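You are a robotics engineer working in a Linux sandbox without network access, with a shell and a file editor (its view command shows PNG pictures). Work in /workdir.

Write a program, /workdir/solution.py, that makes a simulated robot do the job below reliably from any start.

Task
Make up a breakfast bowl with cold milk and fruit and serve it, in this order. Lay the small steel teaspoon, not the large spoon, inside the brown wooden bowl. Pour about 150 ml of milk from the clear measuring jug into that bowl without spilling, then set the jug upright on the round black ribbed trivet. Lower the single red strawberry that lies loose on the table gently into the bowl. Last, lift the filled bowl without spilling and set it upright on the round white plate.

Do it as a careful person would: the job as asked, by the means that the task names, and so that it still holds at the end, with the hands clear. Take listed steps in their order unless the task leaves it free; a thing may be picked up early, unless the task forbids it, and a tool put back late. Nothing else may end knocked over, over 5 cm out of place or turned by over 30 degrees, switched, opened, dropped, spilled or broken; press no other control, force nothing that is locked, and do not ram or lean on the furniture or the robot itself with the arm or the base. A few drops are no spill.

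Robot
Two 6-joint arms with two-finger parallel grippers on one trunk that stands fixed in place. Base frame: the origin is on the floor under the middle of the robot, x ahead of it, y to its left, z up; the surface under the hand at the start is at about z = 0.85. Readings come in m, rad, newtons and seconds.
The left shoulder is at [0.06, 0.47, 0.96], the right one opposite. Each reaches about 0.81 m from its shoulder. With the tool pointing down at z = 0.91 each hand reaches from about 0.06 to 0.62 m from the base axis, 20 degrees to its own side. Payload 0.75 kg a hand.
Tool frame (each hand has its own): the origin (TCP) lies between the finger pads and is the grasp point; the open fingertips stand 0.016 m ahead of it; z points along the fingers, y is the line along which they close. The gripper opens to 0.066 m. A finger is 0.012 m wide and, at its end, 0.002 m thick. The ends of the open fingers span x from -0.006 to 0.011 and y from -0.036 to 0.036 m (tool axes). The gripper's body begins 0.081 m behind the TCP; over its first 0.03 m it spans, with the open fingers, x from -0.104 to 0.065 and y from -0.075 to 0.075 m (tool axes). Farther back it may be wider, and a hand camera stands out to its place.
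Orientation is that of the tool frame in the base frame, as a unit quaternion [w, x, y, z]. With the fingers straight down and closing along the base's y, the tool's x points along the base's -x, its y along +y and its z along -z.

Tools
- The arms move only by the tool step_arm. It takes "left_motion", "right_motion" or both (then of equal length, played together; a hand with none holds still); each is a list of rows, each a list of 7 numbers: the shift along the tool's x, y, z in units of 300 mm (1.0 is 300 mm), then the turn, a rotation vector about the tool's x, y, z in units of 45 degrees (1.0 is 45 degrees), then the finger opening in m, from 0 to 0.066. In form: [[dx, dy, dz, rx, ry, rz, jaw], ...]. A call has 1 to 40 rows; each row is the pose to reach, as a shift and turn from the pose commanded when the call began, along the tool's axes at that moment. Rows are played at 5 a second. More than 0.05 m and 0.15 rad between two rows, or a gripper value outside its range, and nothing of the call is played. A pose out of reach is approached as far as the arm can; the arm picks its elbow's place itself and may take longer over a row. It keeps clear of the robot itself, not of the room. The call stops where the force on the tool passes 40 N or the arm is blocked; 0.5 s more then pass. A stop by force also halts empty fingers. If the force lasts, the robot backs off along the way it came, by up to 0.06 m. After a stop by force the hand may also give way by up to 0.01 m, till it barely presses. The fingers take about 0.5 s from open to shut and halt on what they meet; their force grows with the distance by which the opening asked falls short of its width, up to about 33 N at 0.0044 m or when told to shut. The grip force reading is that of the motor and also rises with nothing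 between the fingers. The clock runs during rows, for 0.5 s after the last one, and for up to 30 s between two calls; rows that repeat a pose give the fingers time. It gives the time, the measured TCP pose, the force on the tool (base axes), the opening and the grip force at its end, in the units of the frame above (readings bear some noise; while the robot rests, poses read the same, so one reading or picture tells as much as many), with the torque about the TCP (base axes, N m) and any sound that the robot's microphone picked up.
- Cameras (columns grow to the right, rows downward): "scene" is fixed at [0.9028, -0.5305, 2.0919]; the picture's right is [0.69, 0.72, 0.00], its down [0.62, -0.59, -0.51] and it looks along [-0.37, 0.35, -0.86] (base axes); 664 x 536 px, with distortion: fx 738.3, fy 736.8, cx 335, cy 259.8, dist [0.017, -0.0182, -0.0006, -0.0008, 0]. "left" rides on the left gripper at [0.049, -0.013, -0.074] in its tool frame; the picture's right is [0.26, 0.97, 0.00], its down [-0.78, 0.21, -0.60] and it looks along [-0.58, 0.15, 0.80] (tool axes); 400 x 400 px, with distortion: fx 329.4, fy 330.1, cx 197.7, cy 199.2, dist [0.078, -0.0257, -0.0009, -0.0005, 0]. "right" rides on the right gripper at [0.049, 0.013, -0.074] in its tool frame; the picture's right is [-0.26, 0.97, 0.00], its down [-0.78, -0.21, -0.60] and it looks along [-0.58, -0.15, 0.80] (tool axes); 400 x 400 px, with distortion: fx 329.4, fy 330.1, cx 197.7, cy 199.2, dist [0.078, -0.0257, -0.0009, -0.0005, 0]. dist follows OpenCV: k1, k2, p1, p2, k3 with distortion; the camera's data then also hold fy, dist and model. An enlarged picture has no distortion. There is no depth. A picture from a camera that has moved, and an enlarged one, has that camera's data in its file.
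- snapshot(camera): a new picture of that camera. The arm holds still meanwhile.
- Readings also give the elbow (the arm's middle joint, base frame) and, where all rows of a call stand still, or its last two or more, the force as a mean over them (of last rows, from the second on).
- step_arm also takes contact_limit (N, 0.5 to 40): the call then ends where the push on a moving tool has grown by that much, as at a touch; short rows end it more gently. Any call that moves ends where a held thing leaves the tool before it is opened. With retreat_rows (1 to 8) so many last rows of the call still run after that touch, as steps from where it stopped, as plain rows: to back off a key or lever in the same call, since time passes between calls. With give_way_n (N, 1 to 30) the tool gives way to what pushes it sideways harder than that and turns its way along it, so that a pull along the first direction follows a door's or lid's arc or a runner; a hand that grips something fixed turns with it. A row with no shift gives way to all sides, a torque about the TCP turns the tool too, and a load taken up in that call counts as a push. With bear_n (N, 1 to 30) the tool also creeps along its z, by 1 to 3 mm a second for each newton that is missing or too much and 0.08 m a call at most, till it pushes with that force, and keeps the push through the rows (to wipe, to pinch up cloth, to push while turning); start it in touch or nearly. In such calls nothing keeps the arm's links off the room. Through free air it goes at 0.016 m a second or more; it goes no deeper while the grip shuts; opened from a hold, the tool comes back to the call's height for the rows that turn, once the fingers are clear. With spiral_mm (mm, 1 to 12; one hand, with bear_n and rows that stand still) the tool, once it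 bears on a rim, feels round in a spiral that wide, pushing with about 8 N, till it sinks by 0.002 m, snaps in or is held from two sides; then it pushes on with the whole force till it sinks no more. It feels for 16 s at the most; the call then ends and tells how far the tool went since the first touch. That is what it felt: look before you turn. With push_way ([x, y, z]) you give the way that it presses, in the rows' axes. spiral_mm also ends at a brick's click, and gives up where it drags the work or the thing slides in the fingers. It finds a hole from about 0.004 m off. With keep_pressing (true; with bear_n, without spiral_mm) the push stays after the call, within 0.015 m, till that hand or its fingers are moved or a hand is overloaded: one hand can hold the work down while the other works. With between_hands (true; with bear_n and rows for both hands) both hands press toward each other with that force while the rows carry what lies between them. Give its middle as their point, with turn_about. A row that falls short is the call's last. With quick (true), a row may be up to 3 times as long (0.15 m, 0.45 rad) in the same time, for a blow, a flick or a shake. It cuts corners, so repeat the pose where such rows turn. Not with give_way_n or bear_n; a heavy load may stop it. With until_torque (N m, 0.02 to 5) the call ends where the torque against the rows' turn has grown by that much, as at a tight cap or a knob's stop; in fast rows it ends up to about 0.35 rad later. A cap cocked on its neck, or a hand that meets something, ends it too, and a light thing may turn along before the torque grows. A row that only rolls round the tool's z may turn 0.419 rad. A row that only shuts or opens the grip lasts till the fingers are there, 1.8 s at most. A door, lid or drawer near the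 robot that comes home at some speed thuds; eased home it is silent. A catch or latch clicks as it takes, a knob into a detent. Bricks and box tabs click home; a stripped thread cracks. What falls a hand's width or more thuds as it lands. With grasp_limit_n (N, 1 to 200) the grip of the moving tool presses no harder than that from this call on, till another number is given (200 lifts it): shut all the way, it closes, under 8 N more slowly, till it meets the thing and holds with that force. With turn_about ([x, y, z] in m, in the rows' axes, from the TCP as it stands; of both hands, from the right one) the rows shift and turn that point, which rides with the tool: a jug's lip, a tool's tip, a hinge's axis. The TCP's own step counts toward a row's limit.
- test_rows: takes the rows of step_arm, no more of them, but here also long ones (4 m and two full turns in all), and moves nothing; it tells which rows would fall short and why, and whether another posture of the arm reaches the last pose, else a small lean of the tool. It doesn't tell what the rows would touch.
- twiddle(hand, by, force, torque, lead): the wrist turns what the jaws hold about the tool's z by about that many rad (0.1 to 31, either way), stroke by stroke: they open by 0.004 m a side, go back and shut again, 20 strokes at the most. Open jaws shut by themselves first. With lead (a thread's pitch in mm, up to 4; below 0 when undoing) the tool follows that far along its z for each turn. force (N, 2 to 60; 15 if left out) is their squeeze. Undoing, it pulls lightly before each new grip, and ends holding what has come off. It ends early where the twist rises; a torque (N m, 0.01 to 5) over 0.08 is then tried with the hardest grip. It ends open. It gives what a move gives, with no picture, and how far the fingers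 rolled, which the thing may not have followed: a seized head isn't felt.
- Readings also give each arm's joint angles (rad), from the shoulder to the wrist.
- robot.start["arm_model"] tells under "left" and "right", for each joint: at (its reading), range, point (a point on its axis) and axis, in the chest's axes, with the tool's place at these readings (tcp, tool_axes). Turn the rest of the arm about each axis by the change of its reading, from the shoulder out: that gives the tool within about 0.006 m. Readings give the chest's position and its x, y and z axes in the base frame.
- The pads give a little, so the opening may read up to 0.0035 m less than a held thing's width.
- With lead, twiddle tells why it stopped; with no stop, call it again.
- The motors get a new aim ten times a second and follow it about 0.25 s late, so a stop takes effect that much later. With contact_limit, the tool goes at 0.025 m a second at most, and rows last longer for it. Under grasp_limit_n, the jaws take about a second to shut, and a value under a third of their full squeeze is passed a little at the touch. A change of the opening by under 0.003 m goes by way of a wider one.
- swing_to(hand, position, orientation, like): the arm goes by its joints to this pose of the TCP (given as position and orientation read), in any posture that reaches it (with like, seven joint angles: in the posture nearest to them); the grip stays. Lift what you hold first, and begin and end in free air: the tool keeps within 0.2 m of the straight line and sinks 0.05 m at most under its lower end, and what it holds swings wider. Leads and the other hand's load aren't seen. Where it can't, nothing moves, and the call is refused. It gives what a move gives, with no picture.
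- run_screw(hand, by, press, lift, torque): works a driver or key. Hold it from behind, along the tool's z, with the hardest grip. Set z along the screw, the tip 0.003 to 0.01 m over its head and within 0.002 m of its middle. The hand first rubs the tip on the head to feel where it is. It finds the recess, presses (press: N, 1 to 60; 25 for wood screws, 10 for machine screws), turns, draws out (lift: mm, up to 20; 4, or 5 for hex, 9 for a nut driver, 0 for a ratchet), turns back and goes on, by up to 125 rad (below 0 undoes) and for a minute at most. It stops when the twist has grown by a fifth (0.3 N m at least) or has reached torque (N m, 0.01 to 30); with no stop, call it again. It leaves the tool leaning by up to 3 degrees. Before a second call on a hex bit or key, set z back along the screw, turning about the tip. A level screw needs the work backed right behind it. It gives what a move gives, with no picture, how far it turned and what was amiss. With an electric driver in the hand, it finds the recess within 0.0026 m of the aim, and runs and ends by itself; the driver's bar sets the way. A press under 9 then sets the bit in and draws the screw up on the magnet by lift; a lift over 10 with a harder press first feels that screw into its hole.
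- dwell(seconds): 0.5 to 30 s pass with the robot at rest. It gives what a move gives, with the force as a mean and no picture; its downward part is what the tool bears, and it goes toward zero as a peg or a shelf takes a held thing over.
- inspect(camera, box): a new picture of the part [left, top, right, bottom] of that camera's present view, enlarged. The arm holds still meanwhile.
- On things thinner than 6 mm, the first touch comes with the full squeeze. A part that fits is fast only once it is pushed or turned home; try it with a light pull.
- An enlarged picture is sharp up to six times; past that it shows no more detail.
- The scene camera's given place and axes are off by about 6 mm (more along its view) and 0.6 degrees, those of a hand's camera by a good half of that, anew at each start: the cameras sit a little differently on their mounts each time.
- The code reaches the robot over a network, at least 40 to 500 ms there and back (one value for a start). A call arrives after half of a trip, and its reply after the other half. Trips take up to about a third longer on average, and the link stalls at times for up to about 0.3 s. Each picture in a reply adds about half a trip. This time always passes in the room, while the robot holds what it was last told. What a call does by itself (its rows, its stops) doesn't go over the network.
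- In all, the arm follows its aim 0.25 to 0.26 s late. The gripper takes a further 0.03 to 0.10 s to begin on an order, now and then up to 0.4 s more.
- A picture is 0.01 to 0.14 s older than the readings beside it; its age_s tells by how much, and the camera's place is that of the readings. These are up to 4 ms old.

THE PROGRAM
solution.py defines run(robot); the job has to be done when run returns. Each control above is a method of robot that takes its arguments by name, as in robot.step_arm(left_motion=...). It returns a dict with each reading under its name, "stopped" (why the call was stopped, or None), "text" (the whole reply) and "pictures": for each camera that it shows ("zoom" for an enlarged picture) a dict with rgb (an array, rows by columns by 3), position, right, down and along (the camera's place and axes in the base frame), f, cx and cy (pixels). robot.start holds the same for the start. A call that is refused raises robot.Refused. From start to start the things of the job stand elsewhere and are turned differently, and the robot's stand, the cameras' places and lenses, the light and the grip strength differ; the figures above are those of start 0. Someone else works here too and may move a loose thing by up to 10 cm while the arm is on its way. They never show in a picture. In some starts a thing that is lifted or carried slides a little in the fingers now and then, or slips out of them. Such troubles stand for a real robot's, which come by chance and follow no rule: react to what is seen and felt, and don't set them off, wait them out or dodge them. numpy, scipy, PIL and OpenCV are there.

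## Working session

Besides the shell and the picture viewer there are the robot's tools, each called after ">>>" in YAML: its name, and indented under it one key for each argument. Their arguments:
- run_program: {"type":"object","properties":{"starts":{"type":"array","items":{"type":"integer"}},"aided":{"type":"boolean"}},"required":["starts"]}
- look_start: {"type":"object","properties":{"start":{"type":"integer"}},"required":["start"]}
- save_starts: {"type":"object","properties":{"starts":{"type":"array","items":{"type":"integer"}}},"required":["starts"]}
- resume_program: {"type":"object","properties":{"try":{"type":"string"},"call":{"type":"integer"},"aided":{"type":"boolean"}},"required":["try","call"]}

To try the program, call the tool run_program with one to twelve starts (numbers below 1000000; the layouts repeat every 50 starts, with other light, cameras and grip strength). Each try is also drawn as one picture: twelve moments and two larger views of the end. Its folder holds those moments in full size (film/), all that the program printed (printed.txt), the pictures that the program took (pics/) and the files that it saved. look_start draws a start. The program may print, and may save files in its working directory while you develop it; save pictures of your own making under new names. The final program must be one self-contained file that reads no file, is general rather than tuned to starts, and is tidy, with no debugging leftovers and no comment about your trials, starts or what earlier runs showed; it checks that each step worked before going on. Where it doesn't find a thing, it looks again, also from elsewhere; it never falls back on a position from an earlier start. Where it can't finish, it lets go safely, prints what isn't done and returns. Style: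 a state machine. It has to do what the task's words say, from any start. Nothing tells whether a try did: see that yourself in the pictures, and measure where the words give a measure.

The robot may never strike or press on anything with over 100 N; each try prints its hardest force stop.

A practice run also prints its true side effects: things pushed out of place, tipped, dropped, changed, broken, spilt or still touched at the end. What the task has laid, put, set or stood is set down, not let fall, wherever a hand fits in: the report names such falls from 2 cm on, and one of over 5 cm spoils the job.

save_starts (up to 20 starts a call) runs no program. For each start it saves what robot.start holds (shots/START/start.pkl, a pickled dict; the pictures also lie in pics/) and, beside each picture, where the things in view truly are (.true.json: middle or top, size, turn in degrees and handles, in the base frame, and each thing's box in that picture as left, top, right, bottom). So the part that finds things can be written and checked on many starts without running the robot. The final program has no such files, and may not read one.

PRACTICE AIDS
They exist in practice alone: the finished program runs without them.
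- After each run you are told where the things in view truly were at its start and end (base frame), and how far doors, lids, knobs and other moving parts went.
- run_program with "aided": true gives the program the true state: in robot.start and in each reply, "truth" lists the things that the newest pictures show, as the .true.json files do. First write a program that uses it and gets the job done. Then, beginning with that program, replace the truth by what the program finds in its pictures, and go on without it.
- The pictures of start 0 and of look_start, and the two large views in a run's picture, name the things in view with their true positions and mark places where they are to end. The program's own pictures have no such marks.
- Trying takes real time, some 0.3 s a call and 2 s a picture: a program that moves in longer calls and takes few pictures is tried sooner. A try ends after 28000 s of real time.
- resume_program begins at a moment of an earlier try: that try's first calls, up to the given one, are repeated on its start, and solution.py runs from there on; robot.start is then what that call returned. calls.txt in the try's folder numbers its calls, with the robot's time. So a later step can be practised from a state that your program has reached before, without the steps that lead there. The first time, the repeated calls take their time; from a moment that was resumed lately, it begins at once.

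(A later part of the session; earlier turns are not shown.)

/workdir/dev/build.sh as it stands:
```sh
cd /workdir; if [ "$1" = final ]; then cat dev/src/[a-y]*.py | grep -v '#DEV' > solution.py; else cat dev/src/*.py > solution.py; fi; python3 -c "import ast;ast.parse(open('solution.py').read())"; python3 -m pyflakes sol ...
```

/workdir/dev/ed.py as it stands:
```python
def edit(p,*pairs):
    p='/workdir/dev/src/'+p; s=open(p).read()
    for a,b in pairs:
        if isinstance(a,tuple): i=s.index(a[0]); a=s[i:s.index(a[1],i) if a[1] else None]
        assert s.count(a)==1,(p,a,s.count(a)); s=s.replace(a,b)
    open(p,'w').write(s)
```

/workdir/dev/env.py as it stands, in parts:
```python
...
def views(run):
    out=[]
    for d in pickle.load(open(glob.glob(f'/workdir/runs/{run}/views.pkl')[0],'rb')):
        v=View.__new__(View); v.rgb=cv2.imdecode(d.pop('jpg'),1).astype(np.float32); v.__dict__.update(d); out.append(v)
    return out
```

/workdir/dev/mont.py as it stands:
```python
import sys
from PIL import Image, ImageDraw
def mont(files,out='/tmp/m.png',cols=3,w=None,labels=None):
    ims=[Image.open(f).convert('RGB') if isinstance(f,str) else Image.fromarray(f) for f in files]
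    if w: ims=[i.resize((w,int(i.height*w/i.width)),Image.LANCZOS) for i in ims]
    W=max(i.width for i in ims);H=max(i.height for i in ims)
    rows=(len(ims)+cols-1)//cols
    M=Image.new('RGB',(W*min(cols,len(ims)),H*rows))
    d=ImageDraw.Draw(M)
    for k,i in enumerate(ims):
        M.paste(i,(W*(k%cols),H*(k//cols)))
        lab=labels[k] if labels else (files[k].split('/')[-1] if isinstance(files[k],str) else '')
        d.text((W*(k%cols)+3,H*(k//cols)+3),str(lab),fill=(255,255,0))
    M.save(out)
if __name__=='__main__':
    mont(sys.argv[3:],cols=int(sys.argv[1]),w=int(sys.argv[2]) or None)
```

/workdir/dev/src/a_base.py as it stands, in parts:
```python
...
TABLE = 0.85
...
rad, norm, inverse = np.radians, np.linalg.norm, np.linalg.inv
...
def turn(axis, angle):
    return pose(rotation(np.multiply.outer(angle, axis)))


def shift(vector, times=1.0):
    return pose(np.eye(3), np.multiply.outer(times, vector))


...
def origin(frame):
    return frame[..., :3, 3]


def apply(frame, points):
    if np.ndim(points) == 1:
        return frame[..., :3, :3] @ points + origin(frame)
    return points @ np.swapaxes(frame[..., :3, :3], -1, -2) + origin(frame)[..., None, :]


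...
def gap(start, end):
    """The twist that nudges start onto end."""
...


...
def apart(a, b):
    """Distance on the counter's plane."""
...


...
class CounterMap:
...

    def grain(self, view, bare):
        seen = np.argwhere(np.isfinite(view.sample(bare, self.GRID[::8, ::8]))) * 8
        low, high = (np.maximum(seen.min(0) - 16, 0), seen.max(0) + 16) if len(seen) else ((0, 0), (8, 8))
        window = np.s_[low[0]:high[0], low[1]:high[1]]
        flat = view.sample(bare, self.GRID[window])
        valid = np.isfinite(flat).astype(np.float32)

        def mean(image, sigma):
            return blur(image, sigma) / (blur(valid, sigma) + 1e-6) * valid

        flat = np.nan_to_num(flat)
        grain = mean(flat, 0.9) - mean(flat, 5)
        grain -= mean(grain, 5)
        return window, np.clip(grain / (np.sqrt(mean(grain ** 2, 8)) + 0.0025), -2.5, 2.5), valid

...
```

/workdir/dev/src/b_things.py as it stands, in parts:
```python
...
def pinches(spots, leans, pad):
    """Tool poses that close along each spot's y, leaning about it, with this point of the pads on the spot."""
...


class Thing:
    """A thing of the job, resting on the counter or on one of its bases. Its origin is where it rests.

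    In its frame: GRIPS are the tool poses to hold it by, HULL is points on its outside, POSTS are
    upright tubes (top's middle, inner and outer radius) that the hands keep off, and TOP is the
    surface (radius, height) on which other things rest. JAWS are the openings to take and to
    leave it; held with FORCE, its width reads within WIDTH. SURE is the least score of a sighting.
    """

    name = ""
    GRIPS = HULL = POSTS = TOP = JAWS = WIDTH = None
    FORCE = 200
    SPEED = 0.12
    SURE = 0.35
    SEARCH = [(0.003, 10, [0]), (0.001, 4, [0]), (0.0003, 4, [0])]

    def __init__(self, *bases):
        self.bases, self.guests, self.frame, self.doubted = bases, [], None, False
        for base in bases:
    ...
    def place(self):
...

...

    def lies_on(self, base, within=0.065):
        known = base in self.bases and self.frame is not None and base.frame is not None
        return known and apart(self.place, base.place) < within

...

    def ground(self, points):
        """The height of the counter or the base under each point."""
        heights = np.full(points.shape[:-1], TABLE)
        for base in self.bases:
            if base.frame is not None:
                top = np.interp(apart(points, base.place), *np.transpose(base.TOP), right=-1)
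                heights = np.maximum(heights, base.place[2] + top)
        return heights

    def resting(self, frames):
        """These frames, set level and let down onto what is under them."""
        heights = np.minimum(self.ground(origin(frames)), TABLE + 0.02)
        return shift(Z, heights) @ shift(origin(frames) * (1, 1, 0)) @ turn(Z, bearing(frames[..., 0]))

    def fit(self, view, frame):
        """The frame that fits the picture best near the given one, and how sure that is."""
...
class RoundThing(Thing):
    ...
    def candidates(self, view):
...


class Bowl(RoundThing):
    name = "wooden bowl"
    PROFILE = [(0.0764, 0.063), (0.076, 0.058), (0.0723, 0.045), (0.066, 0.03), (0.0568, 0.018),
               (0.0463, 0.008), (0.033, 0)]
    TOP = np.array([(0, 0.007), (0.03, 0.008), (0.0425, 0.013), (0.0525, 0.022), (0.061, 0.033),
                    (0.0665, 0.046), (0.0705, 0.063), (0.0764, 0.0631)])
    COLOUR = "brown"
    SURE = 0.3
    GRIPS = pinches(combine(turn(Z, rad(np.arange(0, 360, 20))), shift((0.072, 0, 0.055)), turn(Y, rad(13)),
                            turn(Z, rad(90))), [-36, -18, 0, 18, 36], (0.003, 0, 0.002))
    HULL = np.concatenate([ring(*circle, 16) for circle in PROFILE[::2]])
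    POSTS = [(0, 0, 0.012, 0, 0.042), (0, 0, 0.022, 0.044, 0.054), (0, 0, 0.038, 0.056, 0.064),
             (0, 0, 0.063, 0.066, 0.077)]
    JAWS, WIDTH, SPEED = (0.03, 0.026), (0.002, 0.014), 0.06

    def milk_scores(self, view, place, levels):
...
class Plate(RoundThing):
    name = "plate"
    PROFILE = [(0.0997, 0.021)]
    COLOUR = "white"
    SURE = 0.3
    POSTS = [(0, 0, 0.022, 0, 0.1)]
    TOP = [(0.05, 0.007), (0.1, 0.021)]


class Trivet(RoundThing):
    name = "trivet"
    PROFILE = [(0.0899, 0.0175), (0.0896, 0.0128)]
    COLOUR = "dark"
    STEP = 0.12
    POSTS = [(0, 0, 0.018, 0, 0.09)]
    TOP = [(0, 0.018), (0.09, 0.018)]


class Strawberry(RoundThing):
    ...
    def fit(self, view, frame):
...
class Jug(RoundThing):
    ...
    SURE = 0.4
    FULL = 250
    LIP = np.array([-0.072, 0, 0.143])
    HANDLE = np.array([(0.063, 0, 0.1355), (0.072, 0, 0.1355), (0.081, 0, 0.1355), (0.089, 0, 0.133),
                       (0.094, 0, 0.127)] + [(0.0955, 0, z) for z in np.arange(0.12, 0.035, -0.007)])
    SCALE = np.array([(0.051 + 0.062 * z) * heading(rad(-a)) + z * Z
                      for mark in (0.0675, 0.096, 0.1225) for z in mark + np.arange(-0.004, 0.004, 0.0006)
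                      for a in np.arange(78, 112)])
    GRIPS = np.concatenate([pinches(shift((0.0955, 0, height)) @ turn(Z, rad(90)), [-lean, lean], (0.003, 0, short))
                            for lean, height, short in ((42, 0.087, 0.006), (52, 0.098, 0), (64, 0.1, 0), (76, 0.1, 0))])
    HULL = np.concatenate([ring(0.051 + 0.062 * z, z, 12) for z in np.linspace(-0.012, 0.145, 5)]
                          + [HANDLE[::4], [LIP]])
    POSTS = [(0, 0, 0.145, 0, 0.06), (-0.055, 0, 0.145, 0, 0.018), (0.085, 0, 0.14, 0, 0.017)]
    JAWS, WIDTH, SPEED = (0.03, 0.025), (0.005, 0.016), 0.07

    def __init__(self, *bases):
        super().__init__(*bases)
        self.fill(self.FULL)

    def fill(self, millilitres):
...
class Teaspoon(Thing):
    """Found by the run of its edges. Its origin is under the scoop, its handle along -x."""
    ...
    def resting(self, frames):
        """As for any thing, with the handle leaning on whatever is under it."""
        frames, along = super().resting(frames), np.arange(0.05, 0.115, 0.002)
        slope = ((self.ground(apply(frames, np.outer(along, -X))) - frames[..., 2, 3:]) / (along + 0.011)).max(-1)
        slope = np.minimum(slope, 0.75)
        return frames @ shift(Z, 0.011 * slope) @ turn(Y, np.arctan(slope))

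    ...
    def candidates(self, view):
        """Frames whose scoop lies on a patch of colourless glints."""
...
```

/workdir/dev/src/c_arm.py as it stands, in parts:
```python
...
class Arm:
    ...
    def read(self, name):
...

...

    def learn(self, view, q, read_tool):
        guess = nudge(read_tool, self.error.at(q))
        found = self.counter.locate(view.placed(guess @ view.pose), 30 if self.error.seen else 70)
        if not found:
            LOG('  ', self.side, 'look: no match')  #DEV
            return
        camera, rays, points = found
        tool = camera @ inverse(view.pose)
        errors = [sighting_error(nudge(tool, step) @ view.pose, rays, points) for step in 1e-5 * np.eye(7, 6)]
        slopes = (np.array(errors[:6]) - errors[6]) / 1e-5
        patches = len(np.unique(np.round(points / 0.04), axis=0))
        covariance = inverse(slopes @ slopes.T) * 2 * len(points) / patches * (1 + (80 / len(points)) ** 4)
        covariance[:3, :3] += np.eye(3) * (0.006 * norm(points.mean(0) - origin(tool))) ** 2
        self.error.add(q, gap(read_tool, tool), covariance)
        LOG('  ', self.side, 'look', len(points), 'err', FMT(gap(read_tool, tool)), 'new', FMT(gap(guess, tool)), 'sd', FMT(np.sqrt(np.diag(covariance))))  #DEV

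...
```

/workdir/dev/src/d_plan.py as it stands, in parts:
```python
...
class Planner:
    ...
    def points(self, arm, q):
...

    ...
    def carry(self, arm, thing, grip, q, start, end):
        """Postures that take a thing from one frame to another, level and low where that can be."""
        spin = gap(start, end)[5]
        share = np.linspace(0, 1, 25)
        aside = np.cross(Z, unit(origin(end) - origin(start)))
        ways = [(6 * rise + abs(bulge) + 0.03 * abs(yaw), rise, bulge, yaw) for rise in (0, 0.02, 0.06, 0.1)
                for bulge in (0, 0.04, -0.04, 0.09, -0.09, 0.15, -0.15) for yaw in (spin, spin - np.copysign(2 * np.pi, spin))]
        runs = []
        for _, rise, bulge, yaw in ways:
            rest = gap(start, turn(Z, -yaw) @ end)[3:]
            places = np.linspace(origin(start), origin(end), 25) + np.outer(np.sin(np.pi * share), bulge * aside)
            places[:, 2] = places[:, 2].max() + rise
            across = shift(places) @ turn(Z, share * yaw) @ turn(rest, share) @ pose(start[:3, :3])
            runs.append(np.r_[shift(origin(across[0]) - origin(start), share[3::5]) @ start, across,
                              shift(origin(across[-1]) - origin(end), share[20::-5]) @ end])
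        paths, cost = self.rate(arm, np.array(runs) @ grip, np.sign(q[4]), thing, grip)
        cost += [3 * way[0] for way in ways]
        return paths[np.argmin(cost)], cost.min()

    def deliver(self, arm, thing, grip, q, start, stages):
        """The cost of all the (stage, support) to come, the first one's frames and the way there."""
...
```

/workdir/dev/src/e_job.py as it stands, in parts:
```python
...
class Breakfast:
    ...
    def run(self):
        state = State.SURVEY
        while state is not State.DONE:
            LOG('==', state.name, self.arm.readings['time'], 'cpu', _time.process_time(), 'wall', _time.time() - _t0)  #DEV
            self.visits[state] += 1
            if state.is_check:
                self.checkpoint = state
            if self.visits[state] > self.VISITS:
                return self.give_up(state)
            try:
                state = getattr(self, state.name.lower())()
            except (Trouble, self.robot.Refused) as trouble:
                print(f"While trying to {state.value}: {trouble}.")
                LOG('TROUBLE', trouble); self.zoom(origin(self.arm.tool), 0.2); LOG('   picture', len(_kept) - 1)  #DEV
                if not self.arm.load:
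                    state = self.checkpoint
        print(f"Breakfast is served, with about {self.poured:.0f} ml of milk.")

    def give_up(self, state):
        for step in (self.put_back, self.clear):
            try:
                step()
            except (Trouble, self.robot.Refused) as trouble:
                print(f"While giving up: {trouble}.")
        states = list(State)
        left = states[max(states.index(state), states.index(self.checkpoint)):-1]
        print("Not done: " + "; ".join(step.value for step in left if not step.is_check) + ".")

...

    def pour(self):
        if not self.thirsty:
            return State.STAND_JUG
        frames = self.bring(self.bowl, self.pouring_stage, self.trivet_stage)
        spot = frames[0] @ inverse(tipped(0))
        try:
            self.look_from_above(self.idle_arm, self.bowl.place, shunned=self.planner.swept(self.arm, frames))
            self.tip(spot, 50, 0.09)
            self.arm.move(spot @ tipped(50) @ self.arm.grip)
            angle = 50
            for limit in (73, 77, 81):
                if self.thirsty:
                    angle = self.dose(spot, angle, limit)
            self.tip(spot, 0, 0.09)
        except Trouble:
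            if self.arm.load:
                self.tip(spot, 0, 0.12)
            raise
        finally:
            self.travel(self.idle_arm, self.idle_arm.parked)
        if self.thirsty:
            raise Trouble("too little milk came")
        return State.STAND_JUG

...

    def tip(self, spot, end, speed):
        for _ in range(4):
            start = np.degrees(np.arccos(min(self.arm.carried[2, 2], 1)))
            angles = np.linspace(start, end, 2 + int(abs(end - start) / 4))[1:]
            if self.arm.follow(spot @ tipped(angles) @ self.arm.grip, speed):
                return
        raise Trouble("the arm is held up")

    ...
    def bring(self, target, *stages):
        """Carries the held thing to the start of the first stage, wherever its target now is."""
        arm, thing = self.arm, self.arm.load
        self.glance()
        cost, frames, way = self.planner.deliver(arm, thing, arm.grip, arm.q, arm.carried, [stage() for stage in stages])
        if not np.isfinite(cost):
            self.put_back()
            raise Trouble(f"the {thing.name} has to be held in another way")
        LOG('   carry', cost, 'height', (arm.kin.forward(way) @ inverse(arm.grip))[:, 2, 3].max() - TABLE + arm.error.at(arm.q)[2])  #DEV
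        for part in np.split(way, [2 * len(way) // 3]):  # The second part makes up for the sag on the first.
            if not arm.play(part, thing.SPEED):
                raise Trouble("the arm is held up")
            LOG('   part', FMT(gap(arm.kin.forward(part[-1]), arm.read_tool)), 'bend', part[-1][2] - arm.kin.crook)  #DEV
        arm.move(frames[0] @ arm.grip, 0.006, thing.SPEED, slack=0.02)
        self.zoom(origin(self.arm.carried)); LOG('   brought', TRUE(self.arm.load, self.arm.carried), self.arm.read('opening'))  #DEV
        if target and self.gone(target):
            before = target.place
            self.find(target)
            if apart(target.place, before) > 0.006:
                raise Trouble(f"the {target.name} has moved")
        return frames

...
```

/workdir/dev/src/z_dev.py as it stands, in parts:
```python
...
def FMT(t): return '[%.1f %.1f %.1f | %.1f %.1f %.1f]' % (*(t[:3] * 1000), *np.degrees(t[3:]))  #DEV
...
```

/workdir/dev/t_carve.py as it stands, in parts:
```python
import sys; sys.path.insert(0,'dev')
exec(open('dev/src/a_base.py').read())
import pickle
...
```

View /tmp/m.png

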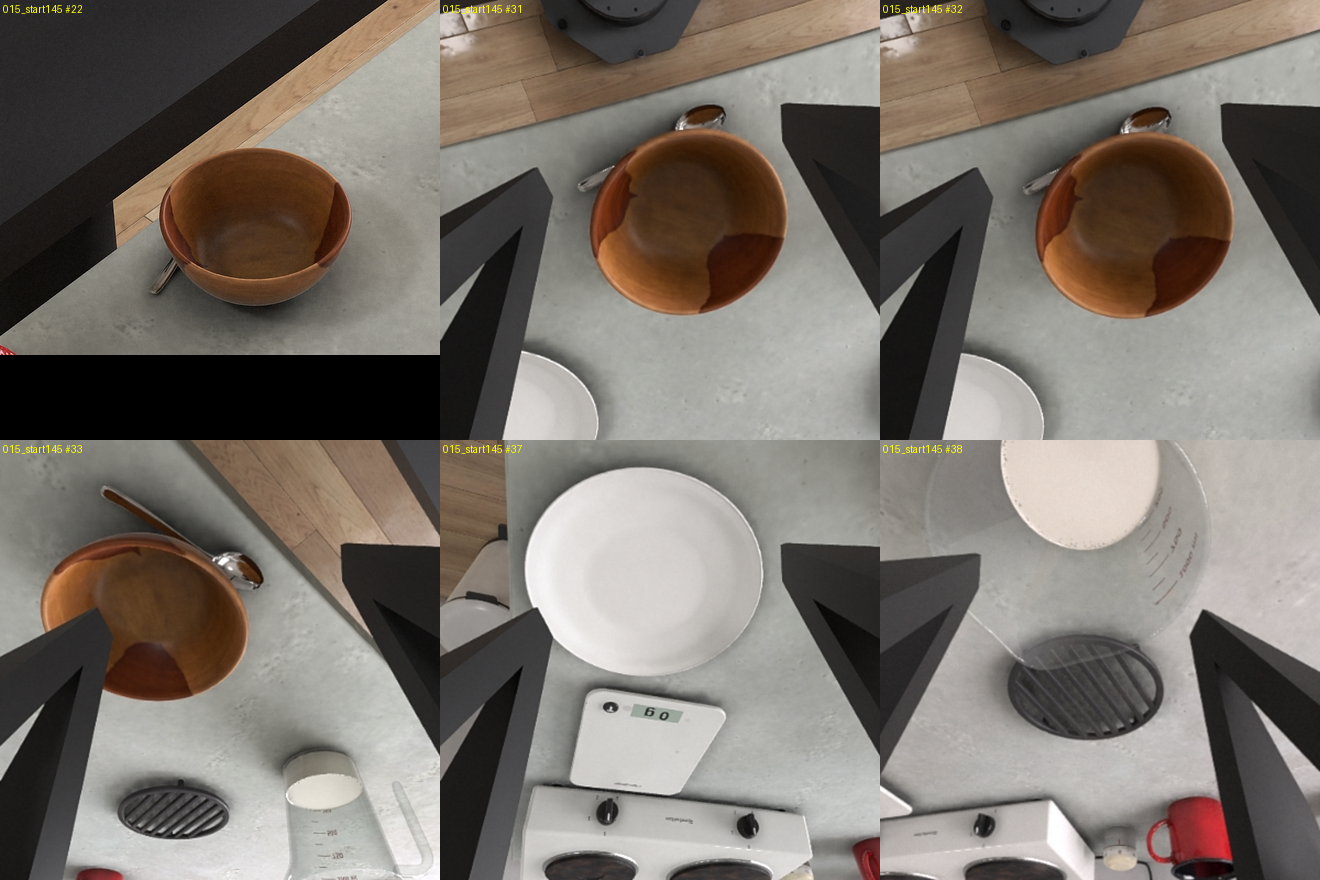

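```bash
cd /workdir && cat dev/env.py | head -40; python3 - <<'E'
exec(open('dev/ed.py').read())
edit('b_things.py',
('''    def ground(self, points):
        """The height of the counter or the base under each point."""
        heights = np.full(points.shape[:-1], TABLE)
        for base in self.bases:
            if base.frame is not None:
                top = np.interp(apart(points, base.place), *np.transpose(base.TOP), right=-1)
                heights = np.maximum(heights, base.place[2] + top)
        return heights
''','''    def ground(self, places, points):
        """The height under each point of what a thing at that place lies on: the counter or a base."""
        heights = np.full(points.shape[:-1], TABLE)
        for base in self.bases:
            if base.frame is not None:
                top = base.place[2] + np.interp(apart(points, base.place), *np.transpose(base.TOP), right=-1)
                heights = np.maximum(heights, top * (apart(places, base.place) < base.SEAT))
        return heights
'''),
("np.minimum(self.ground(origin(frames)), TABLE + 0.02)","np.minimum(self.ground(origin(frames), origin(frames)), TABLE + 0.02)"),
('''        slope = ((self.ground(apply(frames, np.outer(along, -X))) - frames[..., 2, 3:]) / (along + 0.011)).max(-1)
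        slope = np.minimum(slope, 0.75)
''','''        under = self.ground(origin(frames)[..., None, :], apply(frames, np.outer(along, -X)))
        slope = np.minimum(((under - frames[..., 2, 3:]) / (along + 0.011)).max(-1), 0.75)
'''),
("As for any thing, with the handle leaning on whatever is under it.","As for any thing, with the handle leaning on the side of what it lies in."),
('''surface (radius, height) on which other things rest. JAWS are the openings to take and to
    leave it; held with FORCE, its width reads within WIDTH. SURE is the least score of a sighting.
''','''surface (radius, height) on which other things rest, within SEAT of its middle. JAWS are the
    openings to take and to leave it; held with FORCE, its width reads within WIDTH. SURE is the
    least score of a sighting.
'''),
("GRIPS = HULL = POSTS = TOP = JAWS","GRIPS = HULL = POSTS = TOP = SEAT = JAWS"),
("within=0.065","within=0.06"),
('''(0.0705, 0.063), (0.0764, 0.0631)])
''','''(0.0705, 0.063), (0.0764, 0.0631)])
    SEAT = 0.058
'''),
("    TOP = [(0.05, 0.007), (0.1, 0.021)]","    TOP, SEAT = [(0.05, 0.007), (0.1, 0.021)], 0.1"),
("    TOP = [(0, 0.018), (0.09, 0.018)]","    TOP, SEAT = [(0, 0.018), (0.09, 0.018)], 0.09"),
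)
E
sh dev/build.sh; cat dev/t_spoon3.py | head -40
```

```text
import sys,pickle,time,json,glob; sys.path.insert(0,'/workdir/dev')
for _f in sorted(glob.glob('/workdir/dev/src/*.py')): exec(compile(open(_f).read(),_f,'exec'))
from mont import mont
from lib0 import shot,truth
S12=[0,1,2,3,5,6,7,10,15,29,31,36]
exec(open('/workdir/dev/fixtable.py').readline())
def zooms(s,fix=True):
    d=pickle.load(open(f'/workdir/runs/006_start{s}/zooms.pkl','rb')); sc=View(d['start']['pictures']['scene'])
    cam=nudge(sc.pose,np.array(FIX[float(sc.eye[0])])) if fix else sc.pose
    return sc.placed(cam),{k:View(v).placed(cam) for k,v in d['zoom'].items()}
def tframe(t,z=TABLE):
    F=shift(np.r_[t['centre'][:2],z])@turn(Z,rad(t['yaw']))
    return F@shift(X,{'measuring jug':-.0145,'teaspoon':.046}.get(t['name'],0))
def draw(v,curves,S=1,crop=None,r=1):
    im=cv2.resize(v.rgb.astype(np.uint8),None,fx=S,fy=S,interpolation=cv2.INTER_CUBIC); U=[]
    for P,col in curves:
        uv=(v.project(np.reshape(P,(-1,3)))+.5)*S-.5; U.append(uv)
        for u in uv: cv2.circle(im,tuple(int(x) for x in np.clip(np.round(u),-9999,9999)),r,col,-1)
    if crop is not None:
        U=np.concatenate(U); c=(U.min(0)+U.max(0))/2; h=int((U.max(0)-U.min(0)).max()/2+crop); h=min(h,600)
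        im=cv2.getRectSubPix(im,(2*h,2*h),(float(c[0]),float(c[1])))
    return im
def LOG(*a): print(*a)
def views(run):
    out=[]
    for d in pickle.load(open(glob.glob(f'/workdir/runs/{run}/views.pkl')[0],'rb')):
        v=View.__new__(View); v.rgb=cv2.imdecode(d.pop('jpg'),1).astype(np.float32); v.__dict__.update(d); out.append(v)
    return out
1684 solution.py
exec(open('/workdir/dev/env.py').read())
import re,warnings; warnings.simplefilter('ignore')
def search(sp,v,T):
    o=[]
    for g in sp.candidates(v):
        f,q=sp.fit(v,g)
        if q>.21 and apart(origin(f),origin(g))>.012: f,q=sp.fit(v,f)
        o.append(('*' if apart(origin(f),origin(T))<.05 and f[:3,0]@T[:3,0]>.8 else '')+'%.2f'%q)
    return ' '.join(o)
if sys.argv[1]=='a':
  for s in range(0,50,2):
    T=tframe(truth(s)['teaspoon'])
    for c in ('left','right'):
        v=View(shot(s)['pictures'][c]); u=v.project(apply(T,Teaspoon.SIDE))
        if u.min()>20 and u.max()<380 and u[:,1].max()<400: print(s,c,u[[0,-1]].astype(int).ravel(),search(Teaspoon(),v,T),flush=True)
else:
  for run in sorted(glob.glob('runs/014_*')):
    L=open(run+'/log.txt').read(); V=views(run[5:])
    def first(n,L): return shift(np.array(re.search(r'fit %s scene \S+ \[([^\]]*)\]'%n,L).group(1).split(),float))
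    bo=Bowl(); bo.frame=first('wooden bowl',L); sp=Teaspoon(bo); v=[v for v in V if v.kind!='zoom'][0]
    print(run[-3:],'pre',search(sp,v,tframe(v.truth['teaspoon'])),end=' | ')
    m=re.search(r'pour \S+ ml .*#(\d+)',L)
    if m: v=V[int(m[1])]; bo.frame=bo.fit(v,tframe(v.truth['wooden bowl']))[0]; print('bowl %.2f'%sp.fit(v,bo.frame)[1],search(sp,v,tframe(v.truth['teaspoon'])),end='')
    print(flush=True)
```

```bash
cd /workdir && cat > dev/t_145.py <<'E'
exec(open('/workdir/dev/env.py').read())
import warnings; warnings.simplefilter('ignore')
V=views('015_start145')
bo=Bowl(); bo.frame=shift((.392,-.065,.85)); sp=Teaspoon(bo); T=shift((.322,-.029,.85))@turn(Z,rad(103.6))
for k in (22,31,32,33):
    v=V[k]; o=[]
    for g in [T,*sp.candidates(v)]:
        f,q=sp.fit(v,g)
        if q>.21 and apart(origin(f),origin(g))>.012: f,q=sp.fit(v,f)
        o.append('%.2f%s'%(q,FMT(gap(T,f)) if apart(origin(f),origin(T))<.03 else ''))
    print(k,*o)
E
python3 dev/t_145.py
```

```text
22 0.16[-22.6 -17.6 0.0 | 0.0 0.0 15.5] 0.28 0.16 0.37 0.31 0.16
31 0.48[-1.6 0.6 0.0 | 0.0 0.0 -3.5] 0.48[-1.7 0.5 0.0 | 0.0 0.0 -3.3] 0.48[-1.7 0.6 0.0 | 0.0 0.0 -3.3] 0.20 0.34 0.22
32 0.50[-1.4 0.0 0.0 | 0.0 0.0 -2.5] 0.50[-1.4 0.1 0.0 | 0.0 0.0 -2.3] 0.50[-1.5 0.0 0.0 | 0.0 0.0 -2.6] 0.24 0.38 0.24
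33 0.54[-1.0 0.4 0.0 | 0.0 0.0 0.8] 0.54[-1.3 0.4 0.0 | 0.0 0.0 0.9] 0.54[-1.3 0.5 0.0 | 0.0 0.0 0.9] 0.33 0.29 0.38
```

```bash
cd /workdir && for s in 132 137 139 146 147 148 149; do echo "-- $s"; grep -B2 "fit .* hand" runs/015_start$s/log.txt | grep -v look | cut -c1-150; done; echo; for d in runs/015_*; do echo -n "${d#runs/015_start}: "; awk '/^==/{st=$2} /fit (teaspoon|strawberry|jug|wooden bowl|trivet|plate) scene/{ for(i=1;i<=NF;i++) if($i=="scene") v=$(i+1); if (st ~ /CHECK/ && ($2=="teaspoon"||$2=="strawberry"||$2=="jug")) printf "%s%.2f ", substr($2,1,1), v }' $d/log.txt; echo; done
```

```text
-- 132
-- 137
   fit teaspoon scene 0.1114 [ 0.374 -0.406  0.859] [-20.2 -16.4 8.6 | -6.9 6.5 93.4] #18 true-est [-109 414 -15] yaw 14 tilt 0/8.5
   fit teaspoon hand 0.4992 [ 0.237 -0.019  0.85 ] [0.0 -8.6 0.0 | 0.0 0.0 1.2] #19 true-est [15 26 0] yaw -2 tilt 0/0.0
-- 139
-- 146
   fit teaspoon scene 0.1016 [ 0.477 -0.341  0.858] [-12.4 -10.0 8.2 | 5.2 5.0 -92.2] #29 true-est [-219 323 -13] yaw 2 tilt 0/6.5
   fit teaspoon hand 0.5015 [ 0.262 -0.029  0.85 ] [3.0 -2.4 0.0 | 0.0 0.0 2.5] #30 true-est [-4 10 0] yaw 3 tilt 0/0.0
-- 147
   fit teaspoon scene 0.095 [ 0.463 -0.156  0.858] [13.6 -15.6 8.2 | 4.1 5.0 -79.4] #18 true-est [-193 150 -13] yaw 162 tilt 0/6.0
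   fit teaspoon hand 0.4587 [0.269 0.095 0.85 ] [5.6 -1.0 0.0 | 0.0 0.0 -1.7] #19 true-est [-0 -11 0] yaw 0 tilt 0/0.0
   fit teaspoon hand 0.2729 [ 0.243 -0.016  0.85 ] [-5.0 -1.0 0.0 | -0.0 -0.0 -107.6] #19 true-est [5 11 0] yaw -170 tilt 0/0.0
   fit teaspoon hand 0.4834 [0.267 0.085 0.85 ] [11.0 40.6 0.0 | 0.0 0.0 81.8] #19 true-est [2 -2 0] yaw 0 tilt 0/0.0
-- 148
   fit teaspoon scene 0.0949 [ 0.404 -0.233  0.858] [-4.6 21.0 8.5 | 0.5 7.8 -6.8] #18 true-est [-61 239 -15] yaw -28 tilt 0/7.8
   fit teaspoon hand 0.5032 [ 0.329 -0.03   0.85 ] [-6.0 -3.4 0.0 | 0.0 0.0 -3.3] #19 true-est [10 17 0] yaw -4 tilt 0/0.0
-- 149
   fit teaspoon scene 0.0936 [ 0.385 -0.251  0.858] [-2.6 -10.0 8.3 | 4.2 5.7 -73.1] #18 true-est [-121 188 -14] yaw -17 tilt 0/6.6
   fit teaspoon hand 0.526 [ 0.226 -0.069  0.85 ] [-0.6 -4.6 0.0 | 0.0 0.0 -6.9] #19 true-est [24 3 0] yaw 1 tilt 0/0.0

119: j0.56 s0.30 t0.53 t0.55 j0.56 j0.83 s0.30 s0.65 
132: j0.74 s0.49 t0.55 t0.51 j0.74 j0.57 s0.49 s0.22 s0.22 s0.35 
135: j0.83 s0.40 t0.50 t0.30 t0.30 t0.44 t0.42 t0.16 t0.19 t0.12 t0.58 j0.83 j0.83 s0.41 s0.52 
137: j0.73 s0.37 t0.46 t0.45 t0.39 t0.28 t0.30 t0.16 t0.22 t0.11 t0.49 j0.73 j0.58 s0.37 s0.69 
139: j0.71 s0.28 t0.49 t0.31 t0.35 t0.29 t0.34 t0.18 t0.29 t0.11 t0.57 j0.71 j0.77 s0.28 s0.61 
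140: j0.78 s0.52 t0.34 t0.52 t0.46 j0.79 j0.86 s0.53 s0.66 
142: j0.72 s0.37 t0.52 t0.52 j0.72 j0.63 s0.37 s0.53 
145: j0.67 s0.39 t0.56 t0.32 t0.33 t0.37 t0.37 t0.36 t0.35 t0.17 t0.33 t0.10 t0.54 t0.58 j0.67 j0.77 s0.39 s0.69 
146: j0.60 s0.34 t0.52 t0.26 t0.42 t0.38 t0.34 t0.29 t0.37 t0.15 t0.31 t0.10 t0.54 j0.58 j0.80 s0.35 s0.72 
147: j0.68 s0.36 t0.47 t0.34 t0.35 t0.36 t0.34 t0.15 t0.28 t0.10 t0.47 j0.67 j0.57 s0.36 s0.60 
148: j0.77 s0.36 t0.47 t0.35 t0.32 t0.30 t0.33 t0.12 t0.28 t0.09 t0.55 j0.77 j0.75 s0.36 s0.58 
149: j0.68 s0.42 t0.44 t0.34 t0.25 t0.26 t0.36 t0.11 t0.31 t0.09 t0.51 j0.69 j0.74 s0.43 s0.56 
```

```bash
cd /workdir && grep -H "While" runs/01[1-5]_*/printed.txt | sed 's#runs/##; s#/printed.txt##; s/While trying to //' | awk -F: '{k=$2":"$3; c[k]++; if (!(k SUBSEP $1 in s)) {s[k,$1]=1; r[k]=r[k]" "$1}} END{for(k in c) print c[k], k, "<=", r[k]}' | sed 's/_start/:/g' | sort -rn
```

```text
18 pick up the jug: there is no way to hold the jug that will do. <=  012:127 013:119
12 pick up the teaspoon: the fingers did not close on the teaspoon. <=  011:5 012:130 014:132
10 pick up the teaspoon: the teaspoon is no longer where it was. <=  012:111 013:108 013:118 013:127 014:132 015:145 015:146
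10 pick up the strawberry: the strawberry is no longer where it was. <=  012:138 013:116
9 pick up the teaspoon: there is no way to hold the teaspoon that will do. <=  012:130 012:144
7 pick up the jug: the jug is no longer where it was. <=  011:2 013:133
6 pour the milk: the arm is held up. <=  014:119
1 set the bowl on the plate: the wooden bowl slipped out of the fingers. <=  015:139
1 pour the milk: the jug slipped out of the fingers. <=  011:2
1 pick up the teaspoon: the teaspoon slipped out of the fingers. <=  012:130
1 pick up the teaspoon: the arm is held up. <=  011:2
1 lay the teaspoon in the bowl: the teaspoon slipped out of the fingers. <=  011:5
1 lay the teaspoon in the bowl: the teaspoon has to be held in another way. <=  014:126
```

```bash
cd /workdir && python3 - <<'E'
exec(open('dev/ed.py').read())
edit('e_job.py',("for step in (self.put_back, self.clear):","for step in (self.put_back, self.let_go, self.clear):"))
E
sh dev/build.sh final; awk 'length>120{print FILENAME": "FNR": "length}' solution.py; python3 - <<'E'
import ast,re,collections
src=open('solution.py').read(); t=ast.parse(src)
words=collections.Counter(re.findall(r'\w+',re.sub(r'""".*?"""|#.*?\n','',src,flags=re.S)))
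for n in ast.walk(t):
    if isinstance(n,(ast.FunctionDef,ast.ClassDef)) and words[n.name]<2: print('unused def',n.name)
    if isinstance(n,(ast.Name,ast.Attribute)) and isinstance(n.ctx,ast.Store):
        k=n.id if isinstance(n,ast.Name) else n.attr
        if words[k]<2: print('unused',k,n.lineno)
    if isinstance(n,ast.FunctionDef):
        loads={m.id for m in ast.walk(n) if isinstance(m,ast.Name) and isinstance(m.ctx,ast.Load)}
        for a in n.args.args:
            if a.arg not in loads and a.arg!='self': print('unused arg',n.name,a.arg)
        for m in ast.walk(n):
            if isinstance(m,ast.Name) and isinstance(m.ctx,ast.Store) and m.id not in loads and m.id!='_': print('unused local',n.name,m.id)
print([n.name for n in ast.walk(t) if isinstance(n,(ast.FunctionDef,ast.ClassDef)) and not ast.get_docstring(n) and n.end_lineno-n.lineno>5])
E
grep -n "#" solution.py
```

```text
1631 solution.py
solution.py: 578: 121
solution.py: 1115: 127
solution.py: 1581: 121
unused arg outline view
unused def survey
unused def fetch_bowl
unused def park_bowl
unused def check_spoon
unused def take_spoon
unused def lay_spoon
unused def check_jug
unused def take_jug
unused def stand_jug
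unused def check_berry
unused def take_berry
unused def lower_berry
unused def check_bowl
unused def take_bowl
unused def serve
['Bowl', 'Plate', 'Trivet', 'State', '__init__', 'project', '__init__', 'grain', 'fit', 'fit', '__init__', 'basis', 'add', '__init__', 'learn', '__init__', 'run', 'give_up', 'survey', 'pour', 'tip']
28:# ---------------------------------------------------------------- geometry
30:# Frames are 4 x 4 matrices, twists a shift and a rotation vector; all may come in stacks.
112:# ---------------------------------------------------------------- pictures
329:# ---------------------------------------------------------------- the things and how they are found
674:# ---------------------------------------------------------------- arms
788:# The three edges that outline a fingertip in the hand camera; y counts from the pad outward.
871:    # -- seeing
904:    # -- moving
1013:# ---------------------------------------------------------------- planning
1017:TIGHT = 10  # The cost of a way that may brush something.
1196:# ---------------------------------------------------------------- the job
1231:    CLEAR = 1.13  # A sighting that counts less than this calls for a look from elsewhere.
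1275:    # -- the states
1370:    # -- where things are to go
1406:    # -- seeing
1491:    # -- pouring
1532:    # -- handling
1564:            if grip[2, 2] > -0.7:  # A hand that lies this flat sees too little counter to tell where it is.
1585:        for part in np.split(way, [2 * len(way) // 3]):  # The second part makes up for the sag on the first.
```

```bash
cd /workdir && python3 - <<'E'
exec(open('dev/ed.py').read())
edit('b_things.py',
('''    GRIPS = np.concatenate([pinches(shift((0.0955, 0, height)) @ turn(Z, rad(90)), [-lean, lean], (0.003, 0, short))
                            for lean, height, short in ((42, 0.087, 0.006), (52, 0.098, 0), (64, 0.1, 0), (76, 0.1, 0))])
''','''    GRIPS = np.concatenate([
        pinches(shift((0.0955, 0, height)) @ turn(Z, rad(90)), [-lean, lean], (0.003, 0, short))
        for lean, height, short in ((42, 0.087, 0.006), (52, 0.098, 0), (64, 0.1, 0), (76, 0.1, 0))])
'''),
('''class Bowl(RoundThing):
''','''class Bowl(RoundThing):
    """Held by its rim. The level of the milk in it tells how much was poured."""

'''))
edit('a_base.py',('''    def grain(self, view, bare):
''','''    def grain(self, view, bare):
        """The window of the map that the view covers, the grain it shows there and where that is valid."""
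'''))
edit('c_arm.py',('''    def learn(self, view, q, read_tool):
''','''    def learn(self, view, q, read_tool):
        """Locates a hand camera's view on the counter and notes how far the reading was off."""
'''))
edit('d_plan.py',('''        ways = [(6 * rise + abs(bulge) + 0.03 * abs(yaw), rise, bulge, yaw) for rise in (0, 0.02, 0.06, 0.1)
                for bulge in (0, 0.04, -0.04, 0.09, -0.09, 0.15, -0.15) for yaw in (spin, spin - np.copysign(2 * np.pi, spin))]
''','''        ways = [(6 * rise + abs(bulge) + 0.03 * abs(yaw), rise, bulge, yaw)
                for rise in (0, 0.02, 0.06, 0.1)
                for bulge in (0, 0.04, -0.04, 0.09, -0.09, 0.15, -0.15)
                for yaw in (spin, spin - np.copysign(2 * np.pi, spin))]
'''))
edit('e_job.py',('''        cost, frames, way = self.planner.deliver(arm, thing, arm.grip, arm.q, arm.carried, [stage() for stage in stages])
''','''        stages = [stage() for stage in stages]
        cost, frames, way = self.planner.deliver(arm, thing, arm.grip, arm.q, arm.carried, stages)
'''),
('''    def tip(self, spot, end, speed):
''','''    def tip(self, spot, end, speed):
        """Tips the held jug over the bowl, on or back, to so many degrees."""
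'''),
('''    def give_up(self, state):
''','''    def give_up(self, state):
        """Sets down what is held, clears the hands and tells what is left to do."""
'''),
('''    def pour(self):
''','''    def pour(self):
        """Pours in doses while the idle hand's camera and the scene camera watch the level."""
'''))
E
sh dev/build.sh final; awk 'length>120{print FILENAME": "FNR": "length}' solution.py; grep -nE "LOG|KEEP|TRUE|FMT|VERBOSE|truth|debug|open\(" solution.py; python3 -c "import solution"; mkdir -p dev/old/v16 && cp dev/src/* solution.py dev/old/v16/
```

```text
1642 solution.py
```

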